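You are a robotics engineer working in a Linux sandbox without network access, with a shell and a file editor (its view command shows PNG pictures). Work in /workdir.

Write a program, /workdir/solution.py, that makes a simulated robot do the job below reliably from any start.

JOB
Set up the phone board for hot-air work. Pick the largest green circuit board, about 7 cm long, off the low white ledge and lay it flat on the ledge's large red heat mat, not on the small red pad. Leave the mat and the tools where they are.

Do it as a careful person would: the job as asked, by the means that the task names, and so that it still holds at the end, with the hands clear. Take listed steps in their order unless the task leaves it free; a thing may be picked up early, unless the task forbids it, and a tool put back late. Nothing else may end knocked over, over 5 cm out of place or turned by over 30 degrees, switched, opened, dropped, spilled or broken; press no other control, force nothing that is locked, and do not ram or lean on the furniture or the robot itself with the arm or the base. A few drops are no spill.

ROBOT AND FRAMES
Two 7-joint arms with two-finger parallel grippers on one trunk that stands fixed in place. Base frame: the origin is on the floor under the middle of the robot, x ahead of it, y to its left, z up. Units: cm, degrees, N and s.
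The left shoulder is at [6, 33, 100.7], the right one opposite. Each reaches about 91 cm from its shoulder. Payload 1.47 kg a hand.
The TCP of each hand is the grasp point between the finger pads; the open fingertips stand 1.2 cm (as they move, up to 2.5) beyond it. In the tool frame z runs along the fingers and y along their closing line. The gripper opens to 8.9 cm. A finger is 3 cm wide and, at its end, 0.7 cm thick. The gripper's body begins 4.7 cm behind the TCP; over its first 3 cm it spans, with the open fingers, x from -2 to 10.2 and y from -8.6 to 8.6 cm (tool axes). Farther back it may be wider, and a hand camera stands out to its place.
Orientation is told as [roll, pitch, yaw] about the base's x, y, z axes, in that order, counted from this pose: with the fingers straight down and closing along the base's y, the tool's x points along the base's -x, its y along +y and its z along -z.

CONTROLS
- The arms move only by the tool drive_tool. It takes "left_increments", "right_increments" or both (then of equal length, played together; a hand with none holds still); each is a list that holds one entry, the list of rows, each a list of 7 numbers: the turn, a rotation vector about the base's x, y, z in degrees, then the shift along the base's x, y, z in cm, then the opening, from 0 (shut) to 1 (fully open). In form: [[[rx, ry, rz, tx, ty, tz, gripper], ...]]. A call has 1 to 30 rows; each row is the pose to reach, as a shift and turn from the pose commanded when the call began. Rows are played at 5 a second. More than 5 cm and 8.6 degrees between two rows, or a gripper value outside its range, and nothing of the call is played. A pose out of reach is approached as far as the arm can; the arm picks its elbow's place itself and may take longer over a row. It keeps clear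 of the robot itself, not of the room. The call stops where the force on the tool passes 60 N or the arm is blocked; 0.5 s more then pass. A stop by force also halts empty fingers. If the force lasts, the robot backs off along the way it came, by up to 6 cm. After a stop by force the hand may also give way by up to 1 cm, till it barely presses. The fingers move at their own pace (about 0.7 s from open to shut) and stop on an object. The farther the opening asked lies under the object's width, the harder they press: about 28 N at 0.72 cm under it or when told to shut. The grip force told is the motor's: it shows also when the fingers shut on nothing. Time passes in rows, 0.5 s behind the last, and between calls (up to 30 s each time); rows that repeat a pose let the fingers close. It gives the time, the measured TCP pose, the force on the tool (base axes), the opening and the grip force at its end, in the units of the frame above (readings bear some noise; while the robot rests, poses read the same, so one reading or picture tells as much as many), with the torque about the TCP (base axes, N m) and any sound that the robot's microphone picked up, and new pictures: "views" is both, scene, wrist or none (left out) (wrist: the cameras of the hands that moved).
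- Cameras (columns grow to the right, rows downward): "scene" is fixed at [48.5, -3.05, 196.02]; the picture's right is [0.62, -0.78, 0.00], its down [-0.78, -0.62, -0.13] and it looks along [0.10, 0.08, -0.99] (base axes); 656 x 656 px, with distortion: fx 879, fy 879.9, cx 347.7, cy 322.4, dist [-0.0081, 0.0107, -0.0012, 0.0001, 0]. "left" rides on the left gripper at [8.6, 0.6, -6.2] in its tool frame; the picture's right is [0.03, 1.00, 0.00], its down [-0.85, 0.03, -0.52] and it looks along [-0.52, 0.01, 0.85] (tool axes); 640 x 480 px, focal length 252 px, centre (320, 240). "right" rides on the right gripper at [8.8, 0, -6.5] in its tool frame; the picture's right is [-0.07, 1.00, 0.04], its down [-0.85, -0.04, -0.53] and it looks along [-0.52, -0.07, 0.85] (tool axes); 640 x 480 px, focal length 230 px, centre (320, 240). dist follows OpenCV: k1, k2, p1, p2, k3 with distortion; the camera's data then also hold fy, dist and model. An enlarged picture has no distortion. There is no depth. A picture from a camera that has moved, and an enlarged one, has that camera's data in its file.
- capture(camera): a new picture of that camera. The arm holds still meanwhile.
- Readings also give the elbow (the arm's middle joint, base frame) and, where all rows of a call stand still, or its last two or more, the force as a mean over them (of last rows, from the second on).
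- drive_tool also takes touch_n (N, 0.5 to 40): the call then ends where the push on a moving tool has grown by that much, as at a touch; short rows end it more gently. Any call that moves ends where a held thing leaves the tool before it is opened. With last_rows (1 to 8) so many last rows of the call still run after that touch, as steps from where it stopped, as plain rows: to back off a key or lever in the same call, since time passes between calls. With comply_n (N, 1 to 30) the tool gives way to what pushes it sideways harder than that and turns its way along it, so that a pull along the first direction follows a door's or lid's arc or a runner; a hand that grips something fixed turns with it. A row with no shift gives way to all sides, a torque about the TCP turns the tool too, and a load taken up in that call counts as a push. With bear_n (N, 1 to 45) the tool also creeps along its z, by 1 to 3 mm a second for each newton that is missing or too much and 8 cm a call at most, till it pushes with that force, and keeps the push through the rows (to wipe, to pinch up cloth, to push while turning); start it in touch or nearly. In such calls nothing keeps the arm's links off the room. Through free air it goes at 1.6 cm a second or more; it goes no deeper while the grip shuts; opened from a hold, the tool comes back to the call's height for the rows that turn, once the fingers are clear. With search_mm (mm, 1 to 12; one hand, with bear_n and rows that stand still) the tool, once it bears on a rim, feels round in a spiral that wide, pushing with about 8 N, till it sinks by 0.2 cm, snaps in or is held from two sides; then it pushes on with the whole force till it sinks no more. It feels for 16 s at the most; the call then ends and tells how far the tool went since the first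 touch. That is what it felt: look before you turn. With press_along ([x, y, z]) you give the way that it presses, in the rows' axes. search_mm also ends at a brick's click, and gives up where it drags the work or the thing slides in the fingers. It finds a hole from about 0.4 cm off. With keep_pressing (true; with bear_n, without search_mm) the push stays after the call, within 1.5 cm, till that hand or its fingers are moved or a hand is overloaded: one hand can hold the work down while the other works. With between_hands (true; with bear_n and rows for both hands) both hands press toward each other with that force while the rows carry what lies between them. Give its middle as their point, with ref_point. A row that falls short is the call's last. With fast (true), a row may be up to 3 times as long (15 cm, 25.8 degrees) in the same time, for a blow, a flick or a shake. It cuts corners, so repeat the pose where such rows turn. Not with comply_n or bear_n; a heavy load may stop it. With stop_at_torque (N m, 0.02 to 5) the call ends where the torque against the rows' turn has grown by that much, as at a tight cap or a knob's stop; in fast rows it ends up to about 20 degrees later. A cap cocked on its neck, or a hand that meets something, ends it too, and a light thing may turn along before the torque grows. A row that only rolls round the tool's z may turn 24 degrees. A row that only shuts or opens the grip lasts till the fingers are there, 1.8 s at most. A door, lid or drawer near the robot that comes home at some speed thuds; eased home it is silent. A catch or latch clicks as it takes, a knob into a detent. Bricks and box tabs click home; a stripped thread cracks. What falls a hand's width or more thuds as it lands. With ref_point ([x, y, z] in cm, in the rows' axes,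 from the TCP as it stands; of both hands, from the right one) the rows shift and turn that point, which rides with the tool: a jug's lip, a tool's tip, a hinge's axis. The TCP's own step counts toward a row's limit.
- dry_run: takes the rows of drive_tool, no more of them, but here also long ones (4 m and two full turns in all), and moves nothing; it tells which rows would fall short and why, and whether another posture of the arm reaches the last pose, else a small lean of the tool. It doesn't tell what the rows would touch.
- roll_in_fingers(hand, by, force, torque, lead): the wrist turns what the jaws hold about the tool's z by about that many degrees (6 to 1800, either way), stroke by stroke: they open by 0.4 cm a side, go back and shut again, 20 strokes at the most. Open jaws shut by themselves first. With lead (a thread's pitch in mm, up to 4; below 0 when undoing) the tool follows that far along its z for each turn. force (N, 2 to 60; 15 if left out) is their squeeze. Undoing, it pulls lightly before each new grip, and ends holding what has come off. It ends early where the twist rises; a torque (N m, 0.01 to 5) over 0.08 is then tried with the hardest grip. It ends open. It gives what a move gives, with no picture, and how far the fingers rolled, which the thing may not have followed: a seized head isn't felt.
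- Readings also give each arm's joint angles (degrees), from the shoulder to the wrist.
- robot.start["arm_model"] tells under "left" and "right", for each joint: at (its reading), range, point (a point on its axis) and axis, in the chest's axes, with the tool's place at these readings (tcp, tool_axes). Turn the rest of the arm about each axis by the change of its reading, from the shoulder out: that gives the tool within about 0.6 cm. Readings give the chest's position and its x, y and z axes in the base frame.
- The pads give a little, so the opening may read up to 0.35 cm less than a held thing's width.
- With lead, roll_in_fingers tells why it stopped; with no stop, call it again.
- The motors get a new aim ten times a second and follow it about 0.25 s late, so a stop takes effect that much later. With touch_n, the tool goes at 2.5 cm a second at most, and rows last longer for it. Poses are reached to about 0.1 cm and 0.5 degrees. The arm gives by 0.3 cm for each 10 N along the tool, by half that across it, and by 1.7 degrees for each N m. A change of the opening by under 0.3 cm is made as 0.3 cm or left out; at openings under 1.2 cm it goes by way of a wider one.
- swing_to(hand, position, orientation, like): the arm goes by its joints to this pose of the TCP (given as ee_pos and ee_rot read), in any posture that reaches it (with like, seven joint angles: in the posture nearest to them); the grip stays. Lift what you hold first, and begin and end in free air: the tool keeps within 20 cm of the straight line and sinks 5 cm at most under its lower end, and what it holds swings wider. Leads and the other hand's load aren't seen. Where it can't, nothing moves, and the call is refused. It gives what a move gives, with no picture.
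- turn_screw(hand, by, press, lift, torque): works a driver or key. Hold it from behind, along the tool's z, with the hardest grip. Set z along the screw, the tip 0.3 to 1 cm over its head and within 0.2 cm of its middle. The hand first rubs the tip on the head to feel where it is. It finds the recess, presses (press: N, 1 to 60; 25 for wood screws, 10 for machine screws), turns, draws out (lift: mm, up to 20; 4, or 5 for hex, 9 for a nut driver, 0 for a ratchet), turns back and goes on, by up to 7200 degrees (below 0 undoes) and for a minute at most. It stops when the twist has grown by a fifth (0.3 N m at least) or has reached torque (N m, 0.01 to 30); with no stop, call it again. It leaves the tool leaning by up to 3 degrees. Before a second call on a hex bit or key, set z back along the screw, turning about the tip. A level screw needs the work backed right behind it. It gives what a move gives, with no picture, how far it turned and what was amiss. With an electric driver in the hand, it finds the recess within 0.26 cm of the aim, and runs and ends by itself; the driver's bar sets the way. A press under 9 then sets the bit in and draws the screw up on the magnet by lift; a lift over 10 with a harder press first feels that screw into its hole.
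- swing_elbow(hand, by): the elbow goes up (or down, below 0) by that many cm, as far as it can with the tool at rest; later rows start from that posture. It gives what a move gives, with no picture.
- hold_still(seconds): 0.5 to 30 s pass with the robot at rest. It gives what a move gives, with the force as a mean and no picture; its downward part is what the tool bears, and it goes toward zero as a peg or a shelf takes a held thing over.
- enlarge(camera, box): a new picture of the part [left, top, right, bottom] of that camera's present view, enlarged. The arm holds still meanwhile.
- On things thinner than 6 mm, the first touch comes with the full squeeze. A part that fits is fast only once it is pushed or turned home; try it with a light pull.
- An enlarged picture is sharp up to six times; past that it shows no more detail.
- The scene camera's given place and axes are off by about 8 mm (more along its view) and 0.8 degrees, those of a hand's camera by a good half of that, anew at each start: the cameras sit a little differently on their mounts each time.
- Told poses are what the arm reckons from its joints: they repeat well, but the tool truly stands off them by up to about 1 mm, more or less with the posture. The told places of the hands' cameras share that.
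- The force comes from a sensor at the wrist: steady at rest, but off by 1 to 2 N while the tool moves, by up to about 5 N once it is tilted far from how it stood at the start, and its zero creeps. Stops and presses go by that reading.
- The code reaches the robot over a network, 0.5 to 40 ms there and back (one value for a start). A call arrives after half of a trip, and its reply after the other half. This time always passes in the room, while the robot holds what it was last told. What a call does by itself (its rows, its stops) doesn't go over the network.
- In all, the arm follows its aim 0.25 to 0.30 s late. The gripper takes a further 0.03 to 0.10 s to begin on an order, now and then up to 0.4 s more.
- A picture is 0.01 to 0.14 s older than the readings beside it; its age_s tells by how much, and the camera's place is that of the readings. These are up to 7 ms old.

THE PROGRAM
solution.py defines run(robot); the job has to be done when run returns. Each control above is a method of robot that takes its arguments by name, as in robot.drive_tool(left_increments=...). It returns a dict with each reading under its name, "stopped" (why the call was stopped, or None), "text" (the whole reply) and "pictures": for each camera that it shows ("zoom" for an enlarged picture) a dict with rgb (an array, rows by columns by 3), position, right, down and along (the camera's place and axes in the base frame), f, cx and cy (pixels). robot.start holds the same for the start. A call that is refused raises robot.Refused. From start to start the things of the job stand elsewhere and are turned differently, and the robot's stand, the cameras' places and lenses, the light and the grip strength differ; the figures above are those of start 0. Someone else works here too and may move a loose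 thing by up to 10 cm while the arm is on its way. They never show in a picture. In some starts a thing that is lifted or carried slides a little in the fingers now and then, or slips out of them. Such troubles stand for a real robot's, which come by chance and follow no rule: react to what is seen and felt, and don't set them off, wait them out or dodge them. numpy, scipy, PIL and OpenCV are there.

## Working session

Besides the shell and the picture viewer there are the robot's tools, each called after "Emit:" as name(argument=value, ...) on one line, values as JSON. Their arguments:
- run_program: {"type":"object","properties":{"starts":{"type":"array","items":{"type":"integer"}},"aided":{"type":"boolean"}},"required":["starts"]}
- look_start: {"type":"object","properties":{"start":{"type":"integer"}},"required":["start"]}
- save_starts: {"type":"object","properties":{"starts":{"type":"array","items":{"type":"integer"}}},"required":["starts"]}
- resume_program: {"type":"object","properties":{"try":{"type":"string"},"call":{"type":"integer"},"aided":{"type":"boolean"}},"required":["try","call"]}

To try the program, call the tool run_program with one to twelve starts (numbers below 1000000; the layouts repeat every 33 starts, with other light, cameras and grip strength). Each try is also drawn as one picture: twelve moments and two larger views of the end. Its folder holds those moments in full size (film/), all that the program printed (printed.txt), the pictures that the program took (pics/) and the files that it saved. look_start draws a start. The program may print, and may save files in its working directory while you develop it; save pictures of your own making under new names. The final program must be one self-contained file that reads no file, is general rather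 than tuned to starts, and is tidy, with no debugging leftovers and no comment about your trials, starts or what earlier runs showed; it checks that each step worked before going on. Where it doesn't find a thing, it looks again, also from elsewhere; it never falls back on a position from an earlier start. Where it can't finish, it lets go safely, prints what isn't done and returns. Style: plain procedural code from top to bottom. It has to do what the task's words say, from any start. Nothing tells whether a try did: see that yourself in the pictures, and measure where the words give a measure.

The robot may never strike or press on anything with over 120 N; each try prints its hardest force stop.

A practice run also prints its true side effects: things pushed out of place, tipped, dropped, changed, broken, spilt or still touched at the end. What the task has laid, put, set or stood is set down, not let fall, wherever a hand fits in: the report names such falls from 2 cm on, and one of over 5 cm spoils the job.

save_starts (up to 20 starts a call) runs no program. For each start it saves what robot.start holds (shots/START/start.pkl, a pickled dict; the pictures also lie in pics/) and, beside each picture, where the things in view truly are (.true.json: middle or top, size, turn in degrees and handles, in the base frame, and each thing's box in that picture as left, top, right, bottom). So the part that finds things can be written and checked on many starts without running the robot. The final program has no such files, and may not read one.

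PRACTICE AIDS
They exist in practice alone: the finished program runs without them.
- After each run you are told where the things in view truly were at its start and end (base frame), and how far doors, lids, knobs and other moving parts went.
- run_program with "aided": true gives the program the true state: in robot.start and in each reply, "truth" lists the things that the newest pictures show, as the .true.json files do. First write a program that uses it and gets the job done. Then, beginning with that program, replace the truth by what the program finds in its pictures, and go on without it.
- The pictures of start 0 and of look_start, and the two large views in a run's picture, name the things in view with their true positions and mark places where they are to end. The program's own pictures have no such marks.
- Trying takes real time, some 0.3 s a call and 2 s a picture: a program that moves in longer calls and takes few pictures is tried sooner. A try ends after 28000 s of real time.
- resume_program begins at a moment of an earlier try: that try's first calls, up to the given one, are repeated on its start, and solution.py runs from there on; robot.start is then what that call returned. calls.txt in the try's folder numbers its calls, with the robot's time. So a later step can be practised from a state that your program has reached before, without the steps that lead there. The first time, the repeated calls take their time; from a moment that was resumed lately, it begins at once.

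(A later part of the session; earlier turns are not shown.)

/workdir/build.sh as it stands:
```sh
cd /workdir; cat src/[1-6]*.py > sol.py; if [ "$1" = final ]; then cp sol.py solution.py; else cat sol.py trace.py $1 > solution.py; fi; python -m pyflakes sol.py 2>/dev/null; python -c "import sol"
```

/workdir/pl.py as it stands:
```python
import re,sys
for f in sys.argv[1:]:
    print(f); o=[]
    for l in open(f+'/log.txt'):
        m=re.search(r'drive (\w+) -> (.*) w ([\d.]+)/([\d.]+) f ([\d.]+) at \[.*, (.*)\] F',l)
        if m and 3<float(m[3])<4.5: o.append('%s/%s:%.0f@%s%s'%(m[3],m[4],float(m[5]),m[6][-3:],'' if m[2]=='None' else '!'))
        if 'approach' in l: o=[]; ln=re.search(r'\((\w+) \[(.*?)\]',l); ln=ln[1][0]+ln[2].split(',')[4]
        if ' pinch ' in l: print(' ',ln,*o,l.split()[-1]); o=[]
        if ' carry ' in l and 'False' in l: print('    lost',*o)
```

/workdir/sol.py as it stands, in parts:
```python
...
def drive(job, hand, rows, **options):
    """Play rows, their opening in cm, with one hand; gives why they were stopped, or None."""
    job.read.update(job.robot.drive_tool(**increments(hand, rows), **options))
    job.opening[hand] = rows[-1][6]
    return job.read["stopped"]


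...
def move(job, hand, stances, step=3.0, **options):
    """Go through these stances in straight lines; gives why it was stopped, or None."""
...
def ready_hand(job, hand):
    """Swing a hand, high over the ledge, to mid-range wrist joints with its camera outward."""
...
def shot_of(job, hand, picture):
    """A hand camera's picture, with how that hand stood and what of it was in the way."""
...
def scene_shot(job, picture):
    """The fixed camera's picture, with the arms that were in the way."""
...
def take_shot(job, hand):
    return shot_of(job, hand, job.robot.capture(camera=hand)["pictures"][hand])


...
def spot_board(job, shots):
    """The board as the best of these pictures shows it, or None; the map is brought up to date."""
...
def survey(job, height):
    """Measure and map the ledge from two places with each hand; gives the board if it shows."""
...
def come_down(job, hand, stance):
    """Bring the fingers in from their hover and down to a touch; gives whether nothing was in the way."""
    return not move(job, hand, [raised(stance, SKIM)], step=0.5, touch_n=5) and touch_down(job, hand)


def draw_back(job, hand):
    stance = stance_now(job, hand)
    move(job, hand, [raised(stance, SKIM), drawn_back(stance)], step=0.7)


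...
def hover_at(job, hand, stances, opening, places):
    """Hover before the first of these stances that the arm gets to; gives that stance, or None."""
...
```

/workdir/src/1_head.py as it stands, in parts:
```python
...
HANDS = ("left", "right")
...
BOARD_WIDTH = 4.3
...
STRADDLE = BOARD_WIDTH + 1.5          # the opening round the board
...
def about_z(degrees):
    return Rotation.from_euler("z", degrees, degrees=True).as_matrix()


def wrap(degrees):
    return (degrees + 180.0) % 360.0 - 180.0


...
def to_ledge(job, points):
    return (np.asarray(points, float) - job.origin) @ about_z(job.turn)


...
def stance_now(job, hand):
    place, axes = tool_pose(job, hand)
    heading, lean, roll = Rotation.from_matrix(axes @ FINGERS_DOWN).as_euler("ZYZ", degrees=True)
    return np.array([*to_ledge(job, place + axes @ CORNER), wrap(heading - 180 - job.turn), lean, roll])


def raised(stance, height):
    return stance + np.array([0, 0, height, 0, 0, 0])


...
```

Emit:
run_program(starts=[5,18,36,40,41,46])

```text
start 5: the program ran to its end; ended at 61 s after 35 calls; force stops 0; side effects: none; picture: runs/017_start5/film.png
truly, at the start (base frame, cm): donor board middle [57.4, -14.3, 71.9], turned 10.0 degrees; worn heat mat top [63.0, 21.1, 71.9], turned -92.0 degrees; precision screwdriver middle [59.5, -3.4, 72.6], turned -153.0 degrees; warmer dial middle [74.8, -13.7, 82.3], turned to 0.0 degrees (shut 0.0, open 270.0); clear wrapper film middle [66.4, -8.2, 72.0], its own corners [[62.8, -5.3, 72.5], [64.0, -12.1, 71.7], [70.1, -11.1, 71.7], [68.9, -4.2, 72.5]], 100% lying open; opened phone middle [71.4, -5.4, 77.6], turned -92.0 degrees; warmer power switch middle [75.5, -9.2, 82.4], turned to -0.0 degrees (shut 0.0, open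 24.0); red laminating pad middle [67.4, 0.4, 72.0], turned -71.0 degrees; old toothbrush middle [65.3, 13.7, 72.6], turned -129.0 degrees; screen warmer middle [86.9, -8.9, 82.5], turned -92.0 degrees; UV start key middle [76.1, -40.7, 86.2], slid to -0.0 (shut 0.0, open 0.2); UV curing lamp middle [76.7, -36.9, 81.6], turned -92.0 degrees; charger power switch middle [85.5, -23.1, 79.1], turned to -0.0 degrees (shut 0.0, open 24.0); SIM reader flex cable middle [75.1, 14.4, 77.5], turned 37.0 degrees; blue port board middle [74.5, 17.6, 77.5], turned -36.0 degrees; display label card middle [81.5, 11.8, 77.5], turned -24.0 degrees
truly, at the end (base frame, cm): donor board middle [63.5, 24.6, 72.1], turned -3.0 degrees; worn heat mat top [63.0, 21.1, 71.9], turned -92.0 degrees; old toothbrush middle [65.3, 13.7, 72.6], turned -129.0 degrees; blue port board middle [74.5, 17.6, 77.5], turned -36.0 degrees; SIM reader flex cable middle [75.1, 14.4, 77.5], turned 37.0 degrees; camera bracket middle [82.0, 27.6, 77.7], turned -76.0 degrees; light sensor board middle [84.2, 25.2, 77.6], turned -62.0 degrees; display label card middle [81.5, 11.8, 77.5], turned -24.0 degrees; red laminating pad middle [67.4, 0.4, 72.0], turned -71.0 degrees; black SIM tray middle [84.5, 15.1, 77.6], turned -5.0 degrees; precision screwdriver middle [59.5, -3.4, 72.6], turned -153.0 degrees; blue SIM tray middle [86.7, 17.9, 77.6], turned -15.0 degrees; UV curing lamp middle [76.7, -36.9, 81.6], turned -92.0 degrees; silicone repair mat middle [88.4, 24.9, 77.4], turned -92.0 degrees; white loudspeaker middle [87.7, 14.6, 77.7], turned -8.0 degrees; opened phone middle [71.4, -5.4, 77.6], turned -92.0 degrees
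truly, parts that move: warmer dial turns from 0 (shut) to 270 (open) degrees: 0 at the start, 0 to 0 on the way, 0 at the end; warmer power switch turns from 0 (shut) to 24 (open) degrees: -0 at the start, -0 to -0 on the way, -0 at the end; UV start key slides from 0 (shut) to 2 (open) mm: -0 at the start, -0 to -0 on the way, -0 at the end; charger power switch turns from 0 (shut) to 24 (open) degrees: -0 at the start, -0 to -0 on the way, -0 at the end
The board lies flat on the large red mat.

start 18: the program ran to its end; ended at 99 s after 51 calls; force stops 0; side effects: none; picture: runs/017_start18/film.png
truly, at the start (base frame, cm): donor board middle [67.5, -31.9, 73.5], turned 154.0 degrees; worn heat mat top [61.3, 30.1, 73.6], turned -51.0 degrees; blue port board middle [69.2, 21.2, 79.2], turned -28.0 degrees; SIM reader flex cable middle [70.3, 18.2, 79.2], turned 45.0 degrees; old toothbrush middle [67.8, 26.0, 74.3], turned -89.0 degrees; camera bracket middle [75.2, 32.2, 79.4], turned -68.0 degrees; buzzer module middle [71.4, 42.4, 79.4], turned -69.0 degrees; display label card middle [77.0, 16.5, 79.2], turned -16.0 degrees; used paper wipe middle [77.7, 36.0, 79.2], its own corners [[74.9, 38.5, 79.2], [77.8, 32.2, 79.2], [80.5, 33.5, 79.2], [77.7, 39.8, 79.2]], 100% lying open; headphone jack board middle [71.6, 45.7, 79.2], turned -33.0 degrees; black SIM tray middle [79.5, 20.2, 79.2], turned 3.0 degrees; red laminating pad middle [64.8, 3.2, 73.6], turned -63.0 degrees; blue SIM tray middle [81.2, 23.3, 79.2], turned -7.0 degrees; steel connector bracket middle [78.4, 40.2, 79.3], turned 12.0 degrees; precision screwdriver middle [57.5, -1.7, 74.2], turned -144.0 degrees; side key board middle [75.0, 45.5, 79.2],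 turned -51.0 degrees
truly, at the end (base frame, cm): donor board middle [56.3, 34.5, 73.7], turned -174.0 degrees; worn heat mat top [61.3, 30.1, 73.6], turned -51.0 degrees; blue port board middle [69.2, 21.2, 79.2], turned -28.0 degrees; buzzer module middle [71.4, 42.4, 79.4], turned -69.0 degrees; SIM reader flex cable middle [70.3, 18.2, 79.2], turned 45.0 degrees; scratched circuit board middle [77.3, -45.2, 79.0], turned -76.0 degrees; headphone jack board middle [71.6, 45.7, 79.2], turned -33.0 degrees; camera bracket middle [75.2, 32.2, 79.4], turned -68.0 degrees; UV start key middle [79.3, -36.2, 87.8], slid to -0.0 (shut 0.0, open 0.2); used paper wipe middle [77.7, 36.0, 79.2], its own corners [[74.9, 38.5, 79.2], [77.8, 32.2, 79.2], [80.5, 33.5, 79.2], [77.7, 39.8, 79.2]], 100% lying open; side key board middle [75.0, 45.5, 79.2], turned -51.0 degrees; phone back cover middle [83.5, -51.5, 80.3], turned -84.0 degrees; hot-air gun middle [65.0, 60.4, 86.8], turned 6.0 degrees; cracked screen glass middle [76.9, 44.0, 79.7], turned 16.0 degrees; keypad phone middle [83.5, -51.5, 79.5], turned -84.0 degrees; steel connector bracket middle [78.4, 40.2, 79.3], turned 12.0 degrees
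truly, parts that move: warmer power switch turns from 0 (shut) to 24 (open) degrees: -0 at the start, -0 to -0 on the way, -0 at the end; warmer dial turns from 0 (shut) to 270 (open) degrees: 0 at the start, 0 to 0 on the way, 0 at the end; UV start key slides from 0 (shut) to 2 (open) mm: -0 at the start, -0 to -0 on the way, -0 at the end; charger power switch turns from 0 (shut) to 24 (open) degrees: -0 at the start, -0 to -0 on the way, -0 at the end
The board lies flat on the large red mat.

start 36: the program ran to its end; ended at 1072 s after 523 calls; force stops 2, the hardest at 60 N; side effects: none; picture: runs/017_start36/film.png
truly, at the start (base frame, cm): donor board middle [48.8, -36.3, 73.3], turned -129.0 degrees; worn heat mat top [50.4, 10.3, 73.3], turned -111.0 degrees; blue port board middle [59.0, 4.0, 78.9], turned -39.0 degrees; SIM reader flex cable middle [59.4, 0.8, 79.0], turned 34.0 degrees; old toothbrush middle [50.2, 2.6, 74.0], turned -148.0 degrees; display label card middle [65.7, -2.1, 78.9], turned -27.0 degrees; camera bracket middle [67.0, 13.6, 79.1], turned -79.0 degrees; black SIM tray middle [68.9, 1.1, 79.0], turned -8.0 degrees; blue SIM tray middle [71.2, 3.7, 79.0], turned -18.0 degrees; red laminating pad middle [51.1, -12.8, 73.4], turned -74.0 degrees; used paper wipe middle [70.2, 16.9, 79.0], its own corners [[67.9, 19.9, 78.9], [69.5, 13.2, 78.9], [72.4, 13.9, 78.9], [70.8, 20.6, 78.9]], 100% lying open; white loudspeaker middle [72.1, 0.4, 79.0], turned -11.0 degrees; opened phone middle [54.8, -18.8, 79.0], turned -95.0 degrees; vibration motor middle [72.5, -1.3, 79.0], turned 6.0 degrees; silicone repair mat middle [73.2, 10.6, 78.8], turned -95.0 degrees; UV start key middle [57.8, -54.2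, 87.6], slid to -0.0 (shut 0.0, open 0.2)
truly, at the end (base frame, cm): donor board middle [42.2, -47.0, 73.3], turned -136.0 degrees; worn heat mat top [50.4, 10.3, 73.3], turned -111.0 degrees; UV curing lamp middle [58.6, -50.5, 83.0], turned -95.0 degrees; SIM reader flex cable middle [59.4, 0.8, 79.0], turned 34.0 degrees; old toothbrush middle [50.2, 2.6, 74.0], turned -148.0 degrees; scratched circuit board middle [57.3, -63.0, 78.7], turned -116.0 degrees; display label card middle [65.7, -2.1, 78.9], turned -27.0 degrees; warmer dial middle [57.8, -27.2, 83.7], turned to 0.0 degrees (shut 0.0, open 270.0); red laminating pad middle [51.1, -12.8, 73.4], turned -74.0 degrees; opened phone middle [54.8, -18.8, 79.0], turned -95.0 degrees; blue SIM tray middle [71.2, 3.7, 79.0], turned -18.0 degrees; charger power switch middle [68.0, -37.1, 80.5], turned to -0.0 degrees (shut 0.0, open 24.0); clear wrapper film middle [49.7, -21.3, 73.3], its own corners [[46.2, -18.3, 73.8], [47.1, -25.2, 73.1], [53.2, -24.4, 73.1], [52.4, -17.5, 73.8]], 100% lying open; white loudspeaker middle [72.1, 0.4, 79.0], turned -11.0 degrees; vibration motor middle [72.5, -1.3, 79.0], turned 6.0 degrees; precision screwdriver middle [43.0, -16.2, 74.0], turned -156.0 degrees
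truly, parts that move: UV start key slides from 0 (shut) to 2 (open) mm: -0 at the start, -0 to -0 on the way, -0 at the end; warmer power switch turns from 0 (shut) to 24 (open) degrees: -0 at the start, -0 to -0 on the way, -0 at the end; warmer dial turns from 0 (shut) to 270 (open) degrees: 0 at the start, 0 to 0 on the way, 0 at the end; charger power switch turns from 0 (shut) to 24 (open) degrees: -0 at the start, -0 to -0 on the way, -0 at the end; sprung contact pins slides from 0 (shut) to 3 (open) mm: -0 at the start, -0 to -0 on the way, -0 at the end
Not done: the board isn't laid on the mat, because the board kept slipping from the fingers.

start 40: the program ran to its end; ended at 76 s after 40 calls; force stops 0; side effects: none; picture: runs/017_start40/film.png
truly, at the start (base frame, cm): donor board middle [66.7, 16.7, 73.7], turned -125.0 degrees; worn heat mat top [23.2, 65.1, 73.7], turned -33.0 degrees; warmer power switch middle [56.5, 43.4, 84.2], turned to -0.0 degrees (shut 0.0, open 24.0); opened phone middle [50.6, 41.4, 79.4], turned -41.0 degrees; warmer dial middle [59.0, 39.6, 84.1], turned to 0.0 degrees (shut 0.0, open 270.0); SIM reader flex cable middle [39.9, 60.3, 79.4], turned 80.0 degrees; screen warmer middle [64.5, 51.3, 84.3], turned -49.0 degrees; red laminating pad middle [43.9, 44.9, 73.8], turned -28.0 degrees; display label card middle [46.4, 62.8, 79.3], turned 19.0 degrees; blue port board middle [37.3, 62.2, 79.3], turned 7.0 degrees; clear wrapper film middle [49.1, 37.9, 73.7], its own corners [[44.5, 37.5, 74.2], [50.0, 33.3, 73.5], [53.7, 38.3, 73.5], [48.2, 42.4, 74.3]], 100% lying open; precision screwdriver middle [40.8, 36.6, 74.4], turned -110.0 degrees; black SIM tray middle [46.3, 67.2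, 79.4], turned 38.0 degrees; vibration motor middle [50.5, 68.2, 79.4], turned 50.0 degrees; white loudspeaker middle [49.0, 69.0, 79.4], turned 35.0 degrees; speaker box middle [52.1, 68.3, 79.5], turned 62.0 degrees
truly, at the end (base frame, cm): donor board middle [18.0, 67.7, 73.9], turned -179.0 degrees; worn heat mat top [23.2, 65.1, 73.7], turned -33.0 degrees; buzzer module middle [27.0, 80.8, 79.6], turned -34.0 degrees; old toothbrush middle [30.8, 63.3, 74.4], turned -70.0 degrees; headphone jack board middle [25.3, 83.7, 79.3], turned 2.0 degrees; port cover middle [26.1, 84.9, 79.4], turned 88.0 degrees; hot-air gun middle [11.5, 91.9, 86.9], turned 41.0 degrees; blue port board middle [37.3, 62.2, 79.3], turned 7.0 degrees; camera bracket middle [36.0, 74.6, 79.5], turned -33.0 degrees; side key board middle [28.2, 85.4, 79.3], turned -16.0 degrees; cracked screen glass middle [30.7, 85.3, 79.9], turned 51.0 degrees; used paper wipe middle [35.9, 79.2, 79.4], its own corners [[32.1, 79.6, 79.3], [38.1, 76.1, 79.3], [39.6, 78.7, 79.3], [33.7, 82.2, 79.3]], 100% lying open; SIM reader flex cable middle [39.9, 60.3, 79.4], turned 80.0 degrees; steel connector bracket middle [34.0, 83.0, 79.4], turned 47.0 degrees; touch flex cable middle [33.0, 84.0, 79.3], turned 85.0 degrees; slim screwdriver middle [31.1, 86.0, 79.6], turned -5.0 degrees
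truly, parts that move: warmer power switch turns from 0 (shut) to 24 (open) degrees: -0 at the start, -0 to -0 on the way, -0 at the end; warmer dial turns from 0 (shut) to 270 (open) degrees: 0 at the start, 0 to 0 on the way, 0 at the end; UV start key slides from 0 (shut) to 2 (open) mm: -0 at the start, -0 to -0 on the way, -0 at the end; charger power switch turns from 0 (shut) to 24 (open) degrees: -0 at the start, -0 to -0 on the way, -0 at the end
The board lies flat on the large red mat.

start 41: the program ran to its end; ended at 109 s after 57 calls; force stops 0; side effects: none; picture: runs/017_start41/film.png
truly, at the start (base frame, cm): donor board middle [63.5, -26.8, 72.4], turned -103.0 degrees; worn heat mat top [58.6, 24.6, 72.4], turned -153.0 degrees; blue port board middle [70.3, 16.4, 78.0], turned -33.0 degrees; SIM reader flex cable middle [71.1, 13.4, 78.1], turned 44.0 degrees; old toothbrush middle [53.3, 19.0, 73.1], turned 170.0 degrees; camera bracket middle [77.3, 26.8, 78.2], turned -73.0 degrees; display label card middle [77.6, 11.0, 78.0], turned -21.0 degrees; black SIM tray middle [80.4, 14.4, 78.1], turned -2.0 degrees; blue SIM tray middle [82.4, 17.4, 78.1], turned -12.0 degrees; used paper wipe middle [80.1, 30.3, 78.1], its own corners [[77.5, 33.1, 78.0], [79.8, 26.6, 78.0], [82.7, 27.6, 78.0], [80.4, 34.1, 78.0]], 100% lying open; buzzer module middle [74.4, 37.3, 78.2], turned -74.0 degrees; silicone repair mat middle [83.7, 24.4, 77.9], turned -89.0 degrees; white loudspeaker middle [83.7, 14.1, 78.1], turned -5.0 degrees; vibration motor middle [84.3, 12.5, 78.1], turned 11.0 degrees; screen protector pack middle [85.9, 21.2, 78.5], turned -34.0 degrees; steel connector bracket middle [81.1, 34.5, 78.1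], turned 7.0 degrees
truly, at the end (base frame, cm): donor board middle [59.9, 25.2, 72.6], turned -179.0 degrees; worn heat mat top [58.6, 24.6, 72.4], turned -153.0 degrees; old toothbrush middle [53.3, 19.0, 73.1], turned 170.0 degrees; blue port board middle [70.3, 16.4, 78.0], turned -33.0 degrees; SIM reader flex cable middle [71.1, 13.4, 78.1], turned 44.0 degrees; camera bracket middle [77.3, 26.8, 78.2], turned -73.0 degrees; buzzer module middle [74.4, 37.3, 78.2], turned -74.0 degrees; headphone jack board middle [74.9, 40.6, 78.0], turned -38.0 degrees; scratched circuit board middle [72.4, -50.5, 77.8], turned -81.0 degrees; used paper wipe middle [80.1, 30.3, 78.1], its own corners [[77.5, 33.1, 78.0], [79.8, 26.6, 78.0], [82.7, 27.6, 78.0], [80.4, 34.1, 78.0]], 100% lying open; display label card middle [77.6, 11.0, 78.0], turned -21.0 degrees; side key board middle [78.3, 40.0, 78.0], turned -56.0 degrees; black SIM tray middle [80.4, 14.4, 78.1], turned -2.0 degrees; steel connector bracket middle [81.1, 34.5, 78.1], turned 7.0 degrees; cracked screen glass middle [80.1, 38.4, 78.5], turned 11.0 degrees; red laminating pad middle [64.2, -1.0, 72.5], turned -68.0 degrees
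truly, parts that move: warmer dial turns from 0 (shut) to 270 (open) degrees: 0 at the start, 0 to 0 on the way, 0 at the end; warmer power switch turns from 0 (shut) to 24 (open) degrees: -0 at the start, -0 to -0 on the way, -0 at the end; charger power switch turns from 0 (shut) to 24 (open) degrees: -0 at the start, -0 to -0 on the way, -0 at the end; sprung contact pins slides from 0 (shut) to 3 (open) mm: -0 at the start, -0 to -0 on the way, -0 at the end
The board lies flat on the large red mat.

start 46: the program ran to its end; ended at 1221 s after 581 calls; force stops 0; side effects: none; picture: runs/017_start46/film.png
truly, at the start (base frame, cm): donor board middle [72.5, -31.3, 72.4], turned -174.0 degrees; worn heat mat top [71.4, 28.5, 72.4], turned 73.0 degrees; old toothbrush middle [71.1, 36.2, 73.1], turned 35.0 degrees; blue port board middle [79.1, 20.1, 78.0], turned -31.0 degrees; SIM reader flex cable middle [80.1, 17.0, 78.0], turned 43.0 degrees; buzzer module middle [82.4, 41.1, 78.3], turned -72.0 degrees; camera bracket middle [85.7, 30.7, 78.2], turned -71.0 degrees; headphone jack board middle [82.7, 44.4, 78.0], turned -36.0 degrees; used paper wipe middle [88.3, 34.4, 78.1], its own corners [[85.6, 37.0, 78.0], [88.2, 30.6, 78.0], [91.0, 31.8, 78.0], [88.5, 38.2, 78.0]], 100% lying open; side key board middle [86.1, 44.0, 78.0], turned -54.0 degrees; display label card middle [86.6, 15.0, 78.0], turned -19.0 degrees; steel connector bracket middle [89.2, 38.6, 78.1], turned 9.0 degrees; cracked screen glass middle [88.0, 42.5, 78.6], turned 13.0 degrees; touch flex cable middle [89.0, 40.0, 78.0], turned 47.0 degrees; black SIM tray middle [89.3, 18.5, 78.1], turned 0.0 degrees; slim screwdriver middle [88.7, 42.7,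 78.3], turned -43.0 degrees
truly, at the end (base frame, cm): donor board middle [67.9, -15.1, 72.4], turned 145.0 degrees; worn heat mat top [71.4, 28.5, 72.4], turned 73.0 degrees; precision screwdriver middle [66.2, -2.2, 73.1], turned -147.0 degrees; clear wrapper film middle [73.5, -6.4, 72.4], its own corners [[69.7, -3.8, 72.9], [71.3, -10.5, 72.2], [77.4, -9.0, 72.2], [75.7, -2.3, 73.0]], 100% lying open; opened phone middle [78.3, -3.1, 78.1], turned -87.0 degrees; warmer dial middle [82.4, -11.0, 82.8], turned to 0.0 degrees (shut 0.0, open 270.0); warmer power switch middle [82.7, -6.5, 82.9], turned to -0.0 degrees (shut 0.0, open 24.0); red laminating pad middle [73.7, 2.3, 72.5], turned -66.0 degrees; charger power switch middle [93.9, -19.4, 79.6], turned to -0.0 degrees (shut 0.0, open 24.0); screen warmer middle [94.0, -5.1, 83.0], turned -87.0 degrees; UV curing lamp middle [86.5, -33.9, 82.1], turned -87.0 degrees; UV start key middle [86.2, -37.8, 86.7], slid to -0.0 (shut 0.0, open 0.2); cell charger middle [99.7, -20.6, 79.7], turned -87.0 degrees; SIM reader flex cable middle [80.1, 17.0, 78.0], turned 43.0 degrees; display label card middle [86.6, 15.0, 78.0], turned -19.0 degrees; scratched circuit board middle [83.8, -46.6, 77.8], turned -79.0 degrees
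truly, parts that move: warmer power switch turns from 0 (shut) to 24 (open) degrees: -0 at the start, -0 to -0 on the way, -0 at the end; warmer dial turns from 0 (shut) to 270 (open) degrees: 0 at the start, 0 to 0 on the way, 0 at the end; UV start key slides from 0 (shut) to 2 (open) mm: -0 at the start, -0 to -0 on the way, -0 at the end; charger power switch turns from 0 (shut) to 24 (open) degrees: -0 at the start, -0 to -0 on the way, -0 at the end
Not done: the board isn't laid on the mat, because the board kept slipping from the fingers.
```

```bash
cd /workdir && python pl.py runs/017_start{5,18,40,41,36,46} | cut -c1-230
```

```text
runs/017_start5
  l 28.0 4.27/4.18:4@.06 True
runs/017_start18
  r 28.0 4.27/4.31:1@.02 4.24/4.15:5@0.0 True
  l 28.0 4.27/4.15:6@.08 True
runs/017_start40
  l 28.0 4.27/4.16:5@.14 True
runs/017_start41
  r 28.0 4.27/4.16:5@.06 True
  l 28.0 4.27/4.31:2@.06 4.24/4.16:5@0.0 True
runs/017_start36
  r 28.0 4.27/4.33:2@.08 4.24/4.05:8@.07 False
  r 32.0 4.27/4.28:0@.08 4.24/4.33:0@.06 4.21/4.28:2@.05 4.18/4.28:2@.06 4.15/4.20:0@.05 4.12/4.12:1@.06 False
  r 24.0 4.27/4.91:0@.15! 4.24/4.24:0@.08! 4.21/3.92:7@.04 False
  r 28.0 4.27/4.33:0@.08 4.24/4.07:8@.05! 4.21/4.28:1@.06 4.18/4.12:6@.04! 4.15/4.20:0@.06! 4.12/4.20:0@.05 4.09/4.12:1@.02 False
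  r 32.0 4.27/4.00:7@.06 False
  r 24.0 4.27/4.68:0@.12! 4.24/4.00:9@.04! 4.21/3.92:7@.02 False
  r 28.0 4.27/4.35:2@.09 4.24/4.56:0@0.1! 4.21/4.20:0@.06! 4.18/4.05:7@.07! 4.15/4.05:7@.06! 4.12/4.20:2@.05 4.09/4.05:0@.02! 4.06/4.16:2@.04 4.03/4.07:0@.05 False
  r 32.0 4.27/4.33:2@.09 4.24/4.24:0@.09 4.21/3.96:8@.04! 4.18/4.20:0@.06! 4.15/4.20:2@.07 4.12/3.51:3@.07! 4.09/3.88:8@.02 False
  r 24.0 4.27/4.07:6@.05 True
    lost
  r 28.0 4.27/4.12:7@.05 True
    lost
  r 32.0 4.27/4.33:2@.08 4.24/4.05:8@.03! 4.21/4.20:0@.08! 4.18/4.56:0@.12! 4.15/3.88:7@.02 False
  r 24.0 4.27/4.33:1@.07 4.24/4.24:0@.06 4.21/4.28:1@.09 4.18/4.20:1@.07 4.15/4.20:0@.07 4.12/4.07:0@.03 False
  r 28.0 4.27/4.33:1@.08 4.24/4.28:2@.08 4.21/4.68:0@.11! 4.18/4.20:1@.06 4.15/4.16:0@.04 4.12/4.20:1@.04 4.09/4.12:1@.03 False
  r 32.0 4.27/5.36:0@0.2! 4.24/4.00:7@.05 False
  r 24.0 4.27/4.12:7@.06 True
    lost
  r 28.0 4.27/4.28:0@.04 4.24/4.24:0@.05 4.21/4.33:1@.09 4.18/4.24:1@.06 4.15/4.20:1@.06 4.12/4.12:2@.05 False
  r 32.0 4.27/4.33:1@.09 4.24/4.24:0@.06! 4.21/4.33:2@.07 4.18/4.20:1@.06 4.15/5.12:0@.17 4.12/4.84:0@0.1! 4.09/4.07:0@.01! 4.06/4.20:2@.05 4.03/4.07:1@.01! 4.00/4.05:0@.04 False
  r 24.0 4.27/4.28:0@.07 4.24/4.24:1@.06 4.21/4.00:8@.05! 4.18/3.88:7@.03 False
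  r 28.0 4.27/4.24:0@.08 4.24/4.24:1@.07 4.21/3.92:8@.01 False
  r 32.0 4.27/4.12:8@.06 True
    lost
  r 24.0 4.27/4.33:1@.08 4.24/4.28:1@.09 4.21/4.56:0@.11! 4.18/4.20:1@.06! 4.15/4.20:1@.06! 4.12/4.05:7@.03! 4.09/4.12:0@.03 False
  r 28.0 4.27/4.33:1@.08 4.24/3.92:7@.03 False
  r 32.0 4.27/4.52:2@0.1! 4.24/3.96:8@.04! 4.21/4.20:0@.06 4.18/4.56:1@0.1! 4.15/4.07:7@.06! 4.12/3.92:0@.07! 4.09/4.05:0@.04 False
  r 24.0 4.27/4.35:2@.08 4.24/4.00:8@.05 False
  r 28.0 4.27/4.28:1@.09 4.24/4.05:8@.06 False
  r 32.0 4.27/4.35:1@.09 4.24/3.96:8@.05! 4.21/3.92:8@.02 False
  r 24.0 4.27/4.63:0@.12 4.24/4.05:8@.03 False
  r 28.0 4.27/4.33:0@.09 4.24/4.24:1@.08 4.21/3.92:8@.04! 4.18/4.20:0@.05 4.15/3.88:6@.02 False
  r 32.0 4.27/4.24:0@0.1 4.24/4.28:2@.06 4.21/4.07:7@.03! 4.18/4.20:0@.06 4.15/4.24:1@.06 4.12/4.12:1@.05 False
  r 24.0 4.27/4.07:7@.06 True
    lost
runs/017_start46
  r 32.0 4.27/4.24:0@.08 4.24/4.08:8@.05! 4.21/4.05:8@.08! 4.18/4.24:2@.09 4.15/4.20:0@.01! 4.12/4.20:1@.08 4.09/4.20:1@.08 4.06/4.16:2@.08 4.03/4.01:0@.01! 4.00/4.01:1@.02! 3.97/4.01:1@.06 False
  r 32.0 4.27/4.28:1@0.1 4.24/4.35:1@.08 4.21/4.16:14@.05 True
    lost
  r 32.0 4.27/4.08:8@.04 True
    lost
  r 28.0 4.27/4.24:1@.08 4.24/4.31:2@.08 4.21/4.31:2@.09 4.18/4.28:2@.08 4.15/4.20:1@.09 4.12/4.08:0@.05 False
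  r 32.0 4.27/4.05:7@.05 False
  r 24.0 4.27/4.05:8@.06! 4.24/4.28:1@.08 4.21/4.24:0@.05 4.18/4.20:1@.05 4.15/4.16:1@.05 4.12/4.12:1@.04 False
  r 28.0 4.27/4.31:1@.08 4.24/4.31:1@.11 4.21/4.24:1@.06 4.18/4.24:0@.06 4.15/4.20:0@.08 4.12/4.20:2@.07 4.09/4.16:1@.06 4.06/4.12:1@.06 False
  r 32.0 4.27/4.28:0@0.1 4.24/4.28:1@.08 4.21/4.24:0@.08 4.18/4.20:0@.09 4.15/4.16:0@.07 4.12/4.20:1@.08 4.09/4.12:1@.07 False
  r 24.0 4.27/4.01:9@.05! 4.24/4.35:1@.02! 4.21/3.65:4@.12! 4.18/4.24:1@.06 4.15/4.20:0@.06 4.12/4.12:1@.05 False
  r 28.0 4.27/4.08:0@.06 False
  r 32.0 4.27/4.12:8@.06 True
    lost
  r 24.0 4.27/4.35:1@.09 4.24/4.16:4@.04 True
  l 28.0 4.27/3.95:9@.03! 4.24/4.20:0@.07! 4.21/4.20:1@.08 4.18/4.24:1@.08 4.15/4.20:1@.06 4.12/4.12:1@.06 False
  l 32.0 4.27/4.28:1@.08 4.24/4.35:1@.09 4.21/4.24:0@.08 4.18/4.16:0@.07 4.15/4.24:0@.06 4.12/4.16:1@.04 4.09/4.12:1@.03 False
  l 24.0 4.27/4.12:8@.05 True
    lost
  l 28.0 4.27/4.35:2@.09 4.24/4.28:1@.06 4.21/4.20:0@.08 4.18/4.24:2@.09 4.15/4.24:1@.08 4.12/4.16:0@.06 4.09/4.16:2@.07 4.06/4.12:1@.06 False
  l 32.0 4.27/4.28:0@.06 4.24/4.20:0@.05! 4.21/4.24:1@.06 4.18/3.88:8@.03! 4.15/4.20:1@.07! 4.12/4.08:0@.01! 4.09/4.12:0@.06 False
  l 24.0 4.27/4.08:7@.04 True
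    lost
  l 28.0 4.27/4.31:1@.09 4.24/4.28:2@.08 4.21/4.28:2@.08 4.18/4.24:2@.09 4.15/4.20:1@.09 4.12/4.12:0@.04 False
  l 32.0 4.27/4.24:0@.08! 4.24/4.24:0@.08 4.21/4.20:1@.06 4.18/4.28:1@.07 4.15/4.20:1@.06 4.12/4.16:1@.06 4.09/4.08:1@.05 False
  l 24.0 4.27/4.05:7@.04! 4.24/4.31:0@.07 4.21/4.28:1@.06 4.18/4.16:1@.07 4.15/4.20:1@.07 4.12/4.16:1@.07 4.09/4.12:2@.03 False
  l 28.0 4.27/3.95:0@.05! 4.24/4.31:1@.07 4.21/4.28:1@.07 4.18/4.24:0@.05 4.15/4.24:1@.07 4.12/4.16:1@.07 4.09/4.12:1@.06 False
  l 32.0 4.27/4.31:1@.09 4.24/4.28:1@.07 4.21/4.24:1@.07 4.18/4.20:1@.07 4.15/4.16:1@.06 4.12/4.16:1@.06 4.09/4.12:0@.08 False
  l 24.0 4.27/4.12:8@.03 True
    lost
  l 28.0 4.27/4.35:1@.07 4.24/4.28:1@.05 4.21/4.28:1@.05 4.18/4.20:1@.05 4.15/4.20:1@.04 4.12/4.16:1@.05 4.09/4.16:1@.05 4.06/4.08:1@.05 False
  l 32.0 4.27/4.31:1@.06 4.24/4.31:1@.07 4.21/4.24:1@.06 4.18/4.20:1@.08 4.15/4.16:1@.07 4.12/4.12:1@.07 False
  l 24.0 4.27/4.24:0@.04! 4.24/4.28:1@.09 4.21/4.24:2@.09 4.18/4.08:8@.06 True
    lost
  l 28.0 4.27/4.12:6@.06! 4.24/4.28:1@.08 4.21/4.24:1@.08 4.18/4.20:2@.08 4.15/4.20:0@.07 4.12/3.44:1@.08! 4.09/4.20:2@.05 4.06/4.12:0@.03! 4.03/4.05:1@.05 False
  l 32.0 4.27/4.01:7@.05! 4.24/3.88:8@.04! 4.21/4.20:0@.07 4.18/4.16:1@.06 4.15/4.24:1@.06 4.12/4.12:2@.05 False
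  l 24.0 4.27/4.56:0@0.1! 4.24/4.35:3@.09 4.21/4.05:8@.05 False
  l 28.0 4.27/4.24:1@.05 4.24/4.31:0@.07 4.21/4.08:7@.06! 4.18/4.24:0@.08 4.15/4.16:0@.07 4.12/4.12:0@.06 False
```

```bash
cd /workdir && grep 'approach\|survey' runs/017_start36/log.txt | cut -c1-130 | head -24;  grep 'approach\|survey' runs/017_start46/log.txt | cut -c1-130 | head -16; grep -n -B3 -A3 'passed\|60' runs/017_start36/log.txt | grep -v None | grep drive | cut -c1-160 | head
```

```text
 20.9 survey 26 -> [14.2, -30.9, -123.0] z 73.20 turn -5.8 ends [-48.25  33.  ] bench 16.3
 32.7 approach [14.2, -30.9, -123.0] 0 -> (right [13.9, -30.7, 0.2, 0.0, 55.0, 0.0] [-4.2, -1.3, 0.0]) 
 37.9 approach [9.6, -28.0, -129.0] 0 -> (right [9.6, -28.0, 0.0, 51.0, 28.0, 0.0] None) 
 57.9 approach [9.7, -27.7, -129.0] 1 -> (right [9.7, -27.7, 0.0, 51.0, 32.0, 0.0] None) 
 91.2 approach [9.8, -27.8, -129.0] 2 -> (right [9.8, -27.8, 0.0, 51.0, 24.0, 0.0] None) 
126.8 approach [10.1, -27.8, -129.0] 3 -> (left [10.1, -27.8, 0.2, -15.0, 45.0, 0.0] [-0.1, -2.4, 0.0]) 
148.8 approach [10.1, -30.2, -129.0] 0 -> (right [10.1, -30.2, 0.0, 51.0, 28.0, 0.0] None) 
188.8 approach [10.1, -29.9, -129.0] 1 -> (right [10.1, -29.9, 0.0, 51.0, 32.0, 0.0] None) 
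204.5 approach [10.1, -29.9, -129.0] 2 -> (right [10.1, -29.9, 0.0, 51.0, 24.0, 0.0] None) 
234.7 approach [10.1, -29.8, -129.0] 3 -> (right [10.1, -29.8, 0.2, -60.0, 45.0, 0.0] [-0.1, -2.5, 0.0]) 
251.8 approach [10.1, -32.0, -129.0] 0 -> (right [10.1, -32.0, 0.0, 51.0, 28.0, 0.0] None) 
307.2 approach [10.4, -32.1, -130.5] 1 -> (right [10.4, -32.1, 0.0, 49.5, 32.0, 0.0] None) 
343.2 approach [10.5, -32.1, -130.5] 2 -> (right [10.5, -32.1, 0.0, 49.5, 24.0, 0.0] None) 
372.9 approach [10.6, -32.1, -130.5] 3 -> (right [10.6, -32.1, 0.2, -60.0, 45.0, 0.0] [-0.6, -2.1, 0.0]) 
389.8 approach [10.1, -34.0, -129.0] 0 -> (right [10.1, -34.0, 0.0, 51.0, 28.0, 0.0] None) 
410.6 approach [10.1, -34.0, -130.5] 1 -> (right [10.1, -34.0, 0.0, 49.5, 32.0, 0.0] None) 
438.0 approach [10.4, -34.1, -130.5] 2 -> (right [10.4, -34.1, 0.0, 49.5, 24.0, 0.0] None) 
479.7 approach [10.6, -34.1, -130.5] 3 -> (right [10.6, -34.1, 0.2, 45.0, 45.0, 0.0] [-0.6, -2.2, 0.0]) 
493.9 approach [9.9, -36.2, -132.0] 0 -> (right [9.9, -36.2, 0.0, 48.0, 28.0, 0.0] None) 
530.7 approach [10.4, -36.4, -130.5] 1 -> (right [10.4, -36.4, 0.0, 49.5, 32.0, 0.0] None) 
547.8 approach [10.3, -36.4, -130.5] 2 -> (right [10.3, -36.4, 0.0, 49.5, 24.0, 0.0] None) 
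566.7 approach [10.4, -36.3, -129.0] 3 -> (right [10.4, -36.3, 0.2, 45.0, 45.0, 0.0] [-0.4, -2.9, 0.0]) 
581.5 approach [9.8, -39.1, -129.0] 0 -> (right [9.8, -39.1, 0.0, 51.0, 28.0, 0.0] None) 
619.2 approach [9.7, -38.6, -130.5] 1 -> (right [9.7, -38.6, 0.0, 49.5, 32.0, 0.0] None) 
 21.4 survey 26 -> [11.4, -34.3, -177.0] z 72.30 turn 2.8 ends [-42.   39.5] bench 16.5
 28.8 approach [11.4, -34.3, -177.0] 0 -> (right [11.4, -34.3, 0.0, 3.0, 32.0, 0.0] None) 
 82.5 approach [11.9, -33.7, -178.5] 1 -> (right [11.9, -33.7, 0.0, 1.5, 32.0, 0.0] None) 
108.2 approach [11.9, -33.9, -178.5] 2 -> (right [11.9, -33.9, 0.0, 1.5, 32.0, 0.0] None) 
125.8 approach [11.9, -33.7, -178.5] 3 -> (right [11.9, -33.7, 0.2, 0.0, 45.0, 0.0] [-1.9, -1.3, 0.0]) 
139.9 approach [10.0, -34.9, -178.5] 0 -> (right [10.0, -34.9, 0.0, 1.5, 28.0, 0.0] None) 
177.6 approach [10.1, -34.4, -177.0] 1 -> (right [10.1, -34.4, 0.0, 3.0, 32.0, 0.0] None) 
193.9 approach [10.0, -34.3, -178.5] 2 -> (right [10.0, -34.3, 0.0, 1.5, 24.0, 0.0] None) 
228.0 approach [10.1, -34.6, -177.0] 3 -> (right [10.1, -34.6, 0.2, 0.0, 45.0, 0.0] [-2.1, -0.4, 0.0]) 
242.2 approach [8.0, -34.9, -178.5] 0 -> (right [8.0, -34.9, 0.0, 1.5, 28.0, 0.0] None) 
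285.2 approach [8.3, -34.5, -178.5] 1 -> (right [8.3, -34.5, 0.0, 1.5, 32.0, 0.0] None) 
323.8 approach [8.5, -34.7, -178.5] 2 -> (right [8.5, -34.7, 0.0, 1.5, 24.0, 0.0] None) 
357.6 approach [8.6, -34.2, -178.5] 3 -> (right [8.6, -34.2, 0.2, 0.0, 45.0, 0.0] [0.4, 2.2, 0.0]) 
371.6 approach [8.9, -32.2, -180.0] 0 -> (right [8.9, -32.2, 0.0, 0.0, 28.0, 0.0] None) 
386.9 approach [9.1, -32.1, -178.5] 1 -> (right [9.1, -32.1, 0.0, 1.5, 32.0, 0.0] None) 
403.9 approach [9.0, -32.2, -178.5] 2 -> (right [9.0, -32.2, 0.0, 1.5, 24.0, 0.0] None) 
70-224.3 drive right -> ): the force on the tool cha w 4.21/4.24 f 1.0 at [10.15, -29.87, -0.07] F [-1.  1.  3.]
75-239.2 drive right -> ): the force on the tool cha w 1.40/1.40 f 0.1 at [10.08, -29.82, 0.26] F [-0.  0.  1.]
116-377.5 drive right -> ): the force on the tool cha w 1.40/1.44 f 0.1 at [10.52, -32.14, 0.26] F [ 0. -0.  0.]
193-586.7 drive right -> ): the force on the tool cha w 5.80/5.80 f 0.1 at [9.93, -38.92, -0.28] F [ 0. -0.  1.]
201-613.5 drive right -> ): the force on the tool cha w 4.12/4.07 f 0.0 at [9.83, -38.83, -0.02] F [ 0. -0.  2.]
266-798.4 drive right -> ): the force on the tool cha w 1.40/1.40 f 0.0 at [10.01, -40.76, 0.24] F [-0. -1.  1.]
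272-813.3 drive right -> ): the force on the tool cha w 5.80/5.84 f 0.0 at [8.08, -42.16, -0.3] F [-0.  0.  1.]
284-851.3 drive right -> ): the held thing left the t w 4.18/4.56 f 0.6 at [8.22, -42.3, -0.1] F [-0. -0.  1.]
285-853.4 drive right -> ): the held thing left the t w 4.15/4.07 f 7.2 at [8.21, -42.34, -0.06] F [ 0. -0.  1.]
286-856.7 drive right -> ): the force on the tool pas w 4.12/3.92 f 0.0 at [8.2, -42.35, 0.07] F [1. 0. 1.]
```

```bash
cd /workdir && cat > exp3.py <<'E'

def _truth(job):
    r=job.robot.capture(camera='scene'); o=[t for t in r.get('truth',[]) if t['name']=='donor board']
    if not o:
        r=job.robot.capture(camera=_H); o=[t for t in r.get('truth',[]) if t['name']=='donor board']
    return (to_ledge(job,o[0]['centre']).round(2).tolist(),round(o[0]['yaw']-job.turn,1)) if o else None
def _st(job,hand,tag):
    print(tag,stance_now(job,hand).round(2).tolist(),'w',job.read[hand+'_gripper_width'],'f',job.read[hand+'_grasp_force'],'F',job.read[hand+'_force'],job.read['stopped'] and job.read['stopped'][-60:])
def lay_board_on_mat(job):
    global _H
    pictures = job.robot.start["pictures"]
    job.overview = [scene_shot(job, pictures["scene"])] + [shot_of(job, hand, pictures[hand]) for hand in HANDS]
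    for hand in HANDS: ready_hand(job, hand)
    board = survey(job, 26); hand=_H='right'
    for a in (5,1.2):
        for k in range(3):
            turn=-wrap(2*board[2])/2
            st=np.array([board[0]+(1.2 if a<2 else -.5),board[1],.2,-turn/2,45 if board[0]<13 else 55,0])
            hover_at(job,hand,[st],1.4,[])
            old,board=board,spot_board(job,[take_shot(job,hand)]); print('seen',board)
            if board is None: board=old
            if np.linalg.norm((old-board)[:2])<.6: break
        goal=np.array([a,board[1],0]); end=st.copy(); end[:3]=goal+about_z(turn)@(st[:3]-[*board[:2],0]); end[3]+=turn
        come_down(job,hand,st); _st(job,hand,'touch'); end[2]=stance_now(job,hand)[2]
        drive(job,hand,[[0]*6+[1.4]]*3,bear_n=4,press_along=[0,0,-1])
        move(job,hand,[end],step=.4,bear_n=4,press_along=[0,0,-1]); _st(job,hand,'slid')
        draw_back(job,hand); drive(job,hand,[[0]*6+[STRADDLE]]*3)
        board=spot_board(job,[take_shot(job,hand)]); print('goal',goal,turn,'seen',board,_truth(job))
    for grip in (4.1,3.9,3.5,3.9):
        h=wrap(2*board[2])/2
        st=np.array([*([*board[:2],0]-2.3*about_z(h)[:,0]),h,28,0])
        hover_at(job,hand,[st],STRADDLE,[])
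        board=spot_board(job,[take_shot(job,hand)]); print('seen',board)
        h=wrap(2*board[2])/2
        st=np.array([*([*board[:2],0]-2.3*about_z(h)[:,0]),h,28,0])
        print(come_down(job,hand,st)); _st(job,hand,'touch')
        drive(job,hand,[[0,0,0,0,0,.3,o] for o in [5.3,4.9,4.9,4.5,4.5,4.5]+[grip]*5]); _st(job,hand,'grip')
        s0=stance_now(job,hand)
        move(job,hand,[raised(s0,1),raised(s0,1.2)+[4,0,0,0,0,0]],step=.5); _st(job,hand,'lift'); print(_truth(job)); take_shot(job,hand)
        if job.read[hand+'_grasp_force']<1 or job.read[hand+'_gripper_width']<3.6: return
        move(job,hand,[raised(s0,1),raised(s0,.05)],step=.5); _st(job,hand,'back')
        drive(job, hand, [[0] * 6 + [opening] for opening in (BOARD_WIDTH + 0.5, STRADDLE, STRADDLE)]); draw_back(job,hand)
        print(_truth(job))
E
sh build.sh exp3.py
```

```text
(no output)
```

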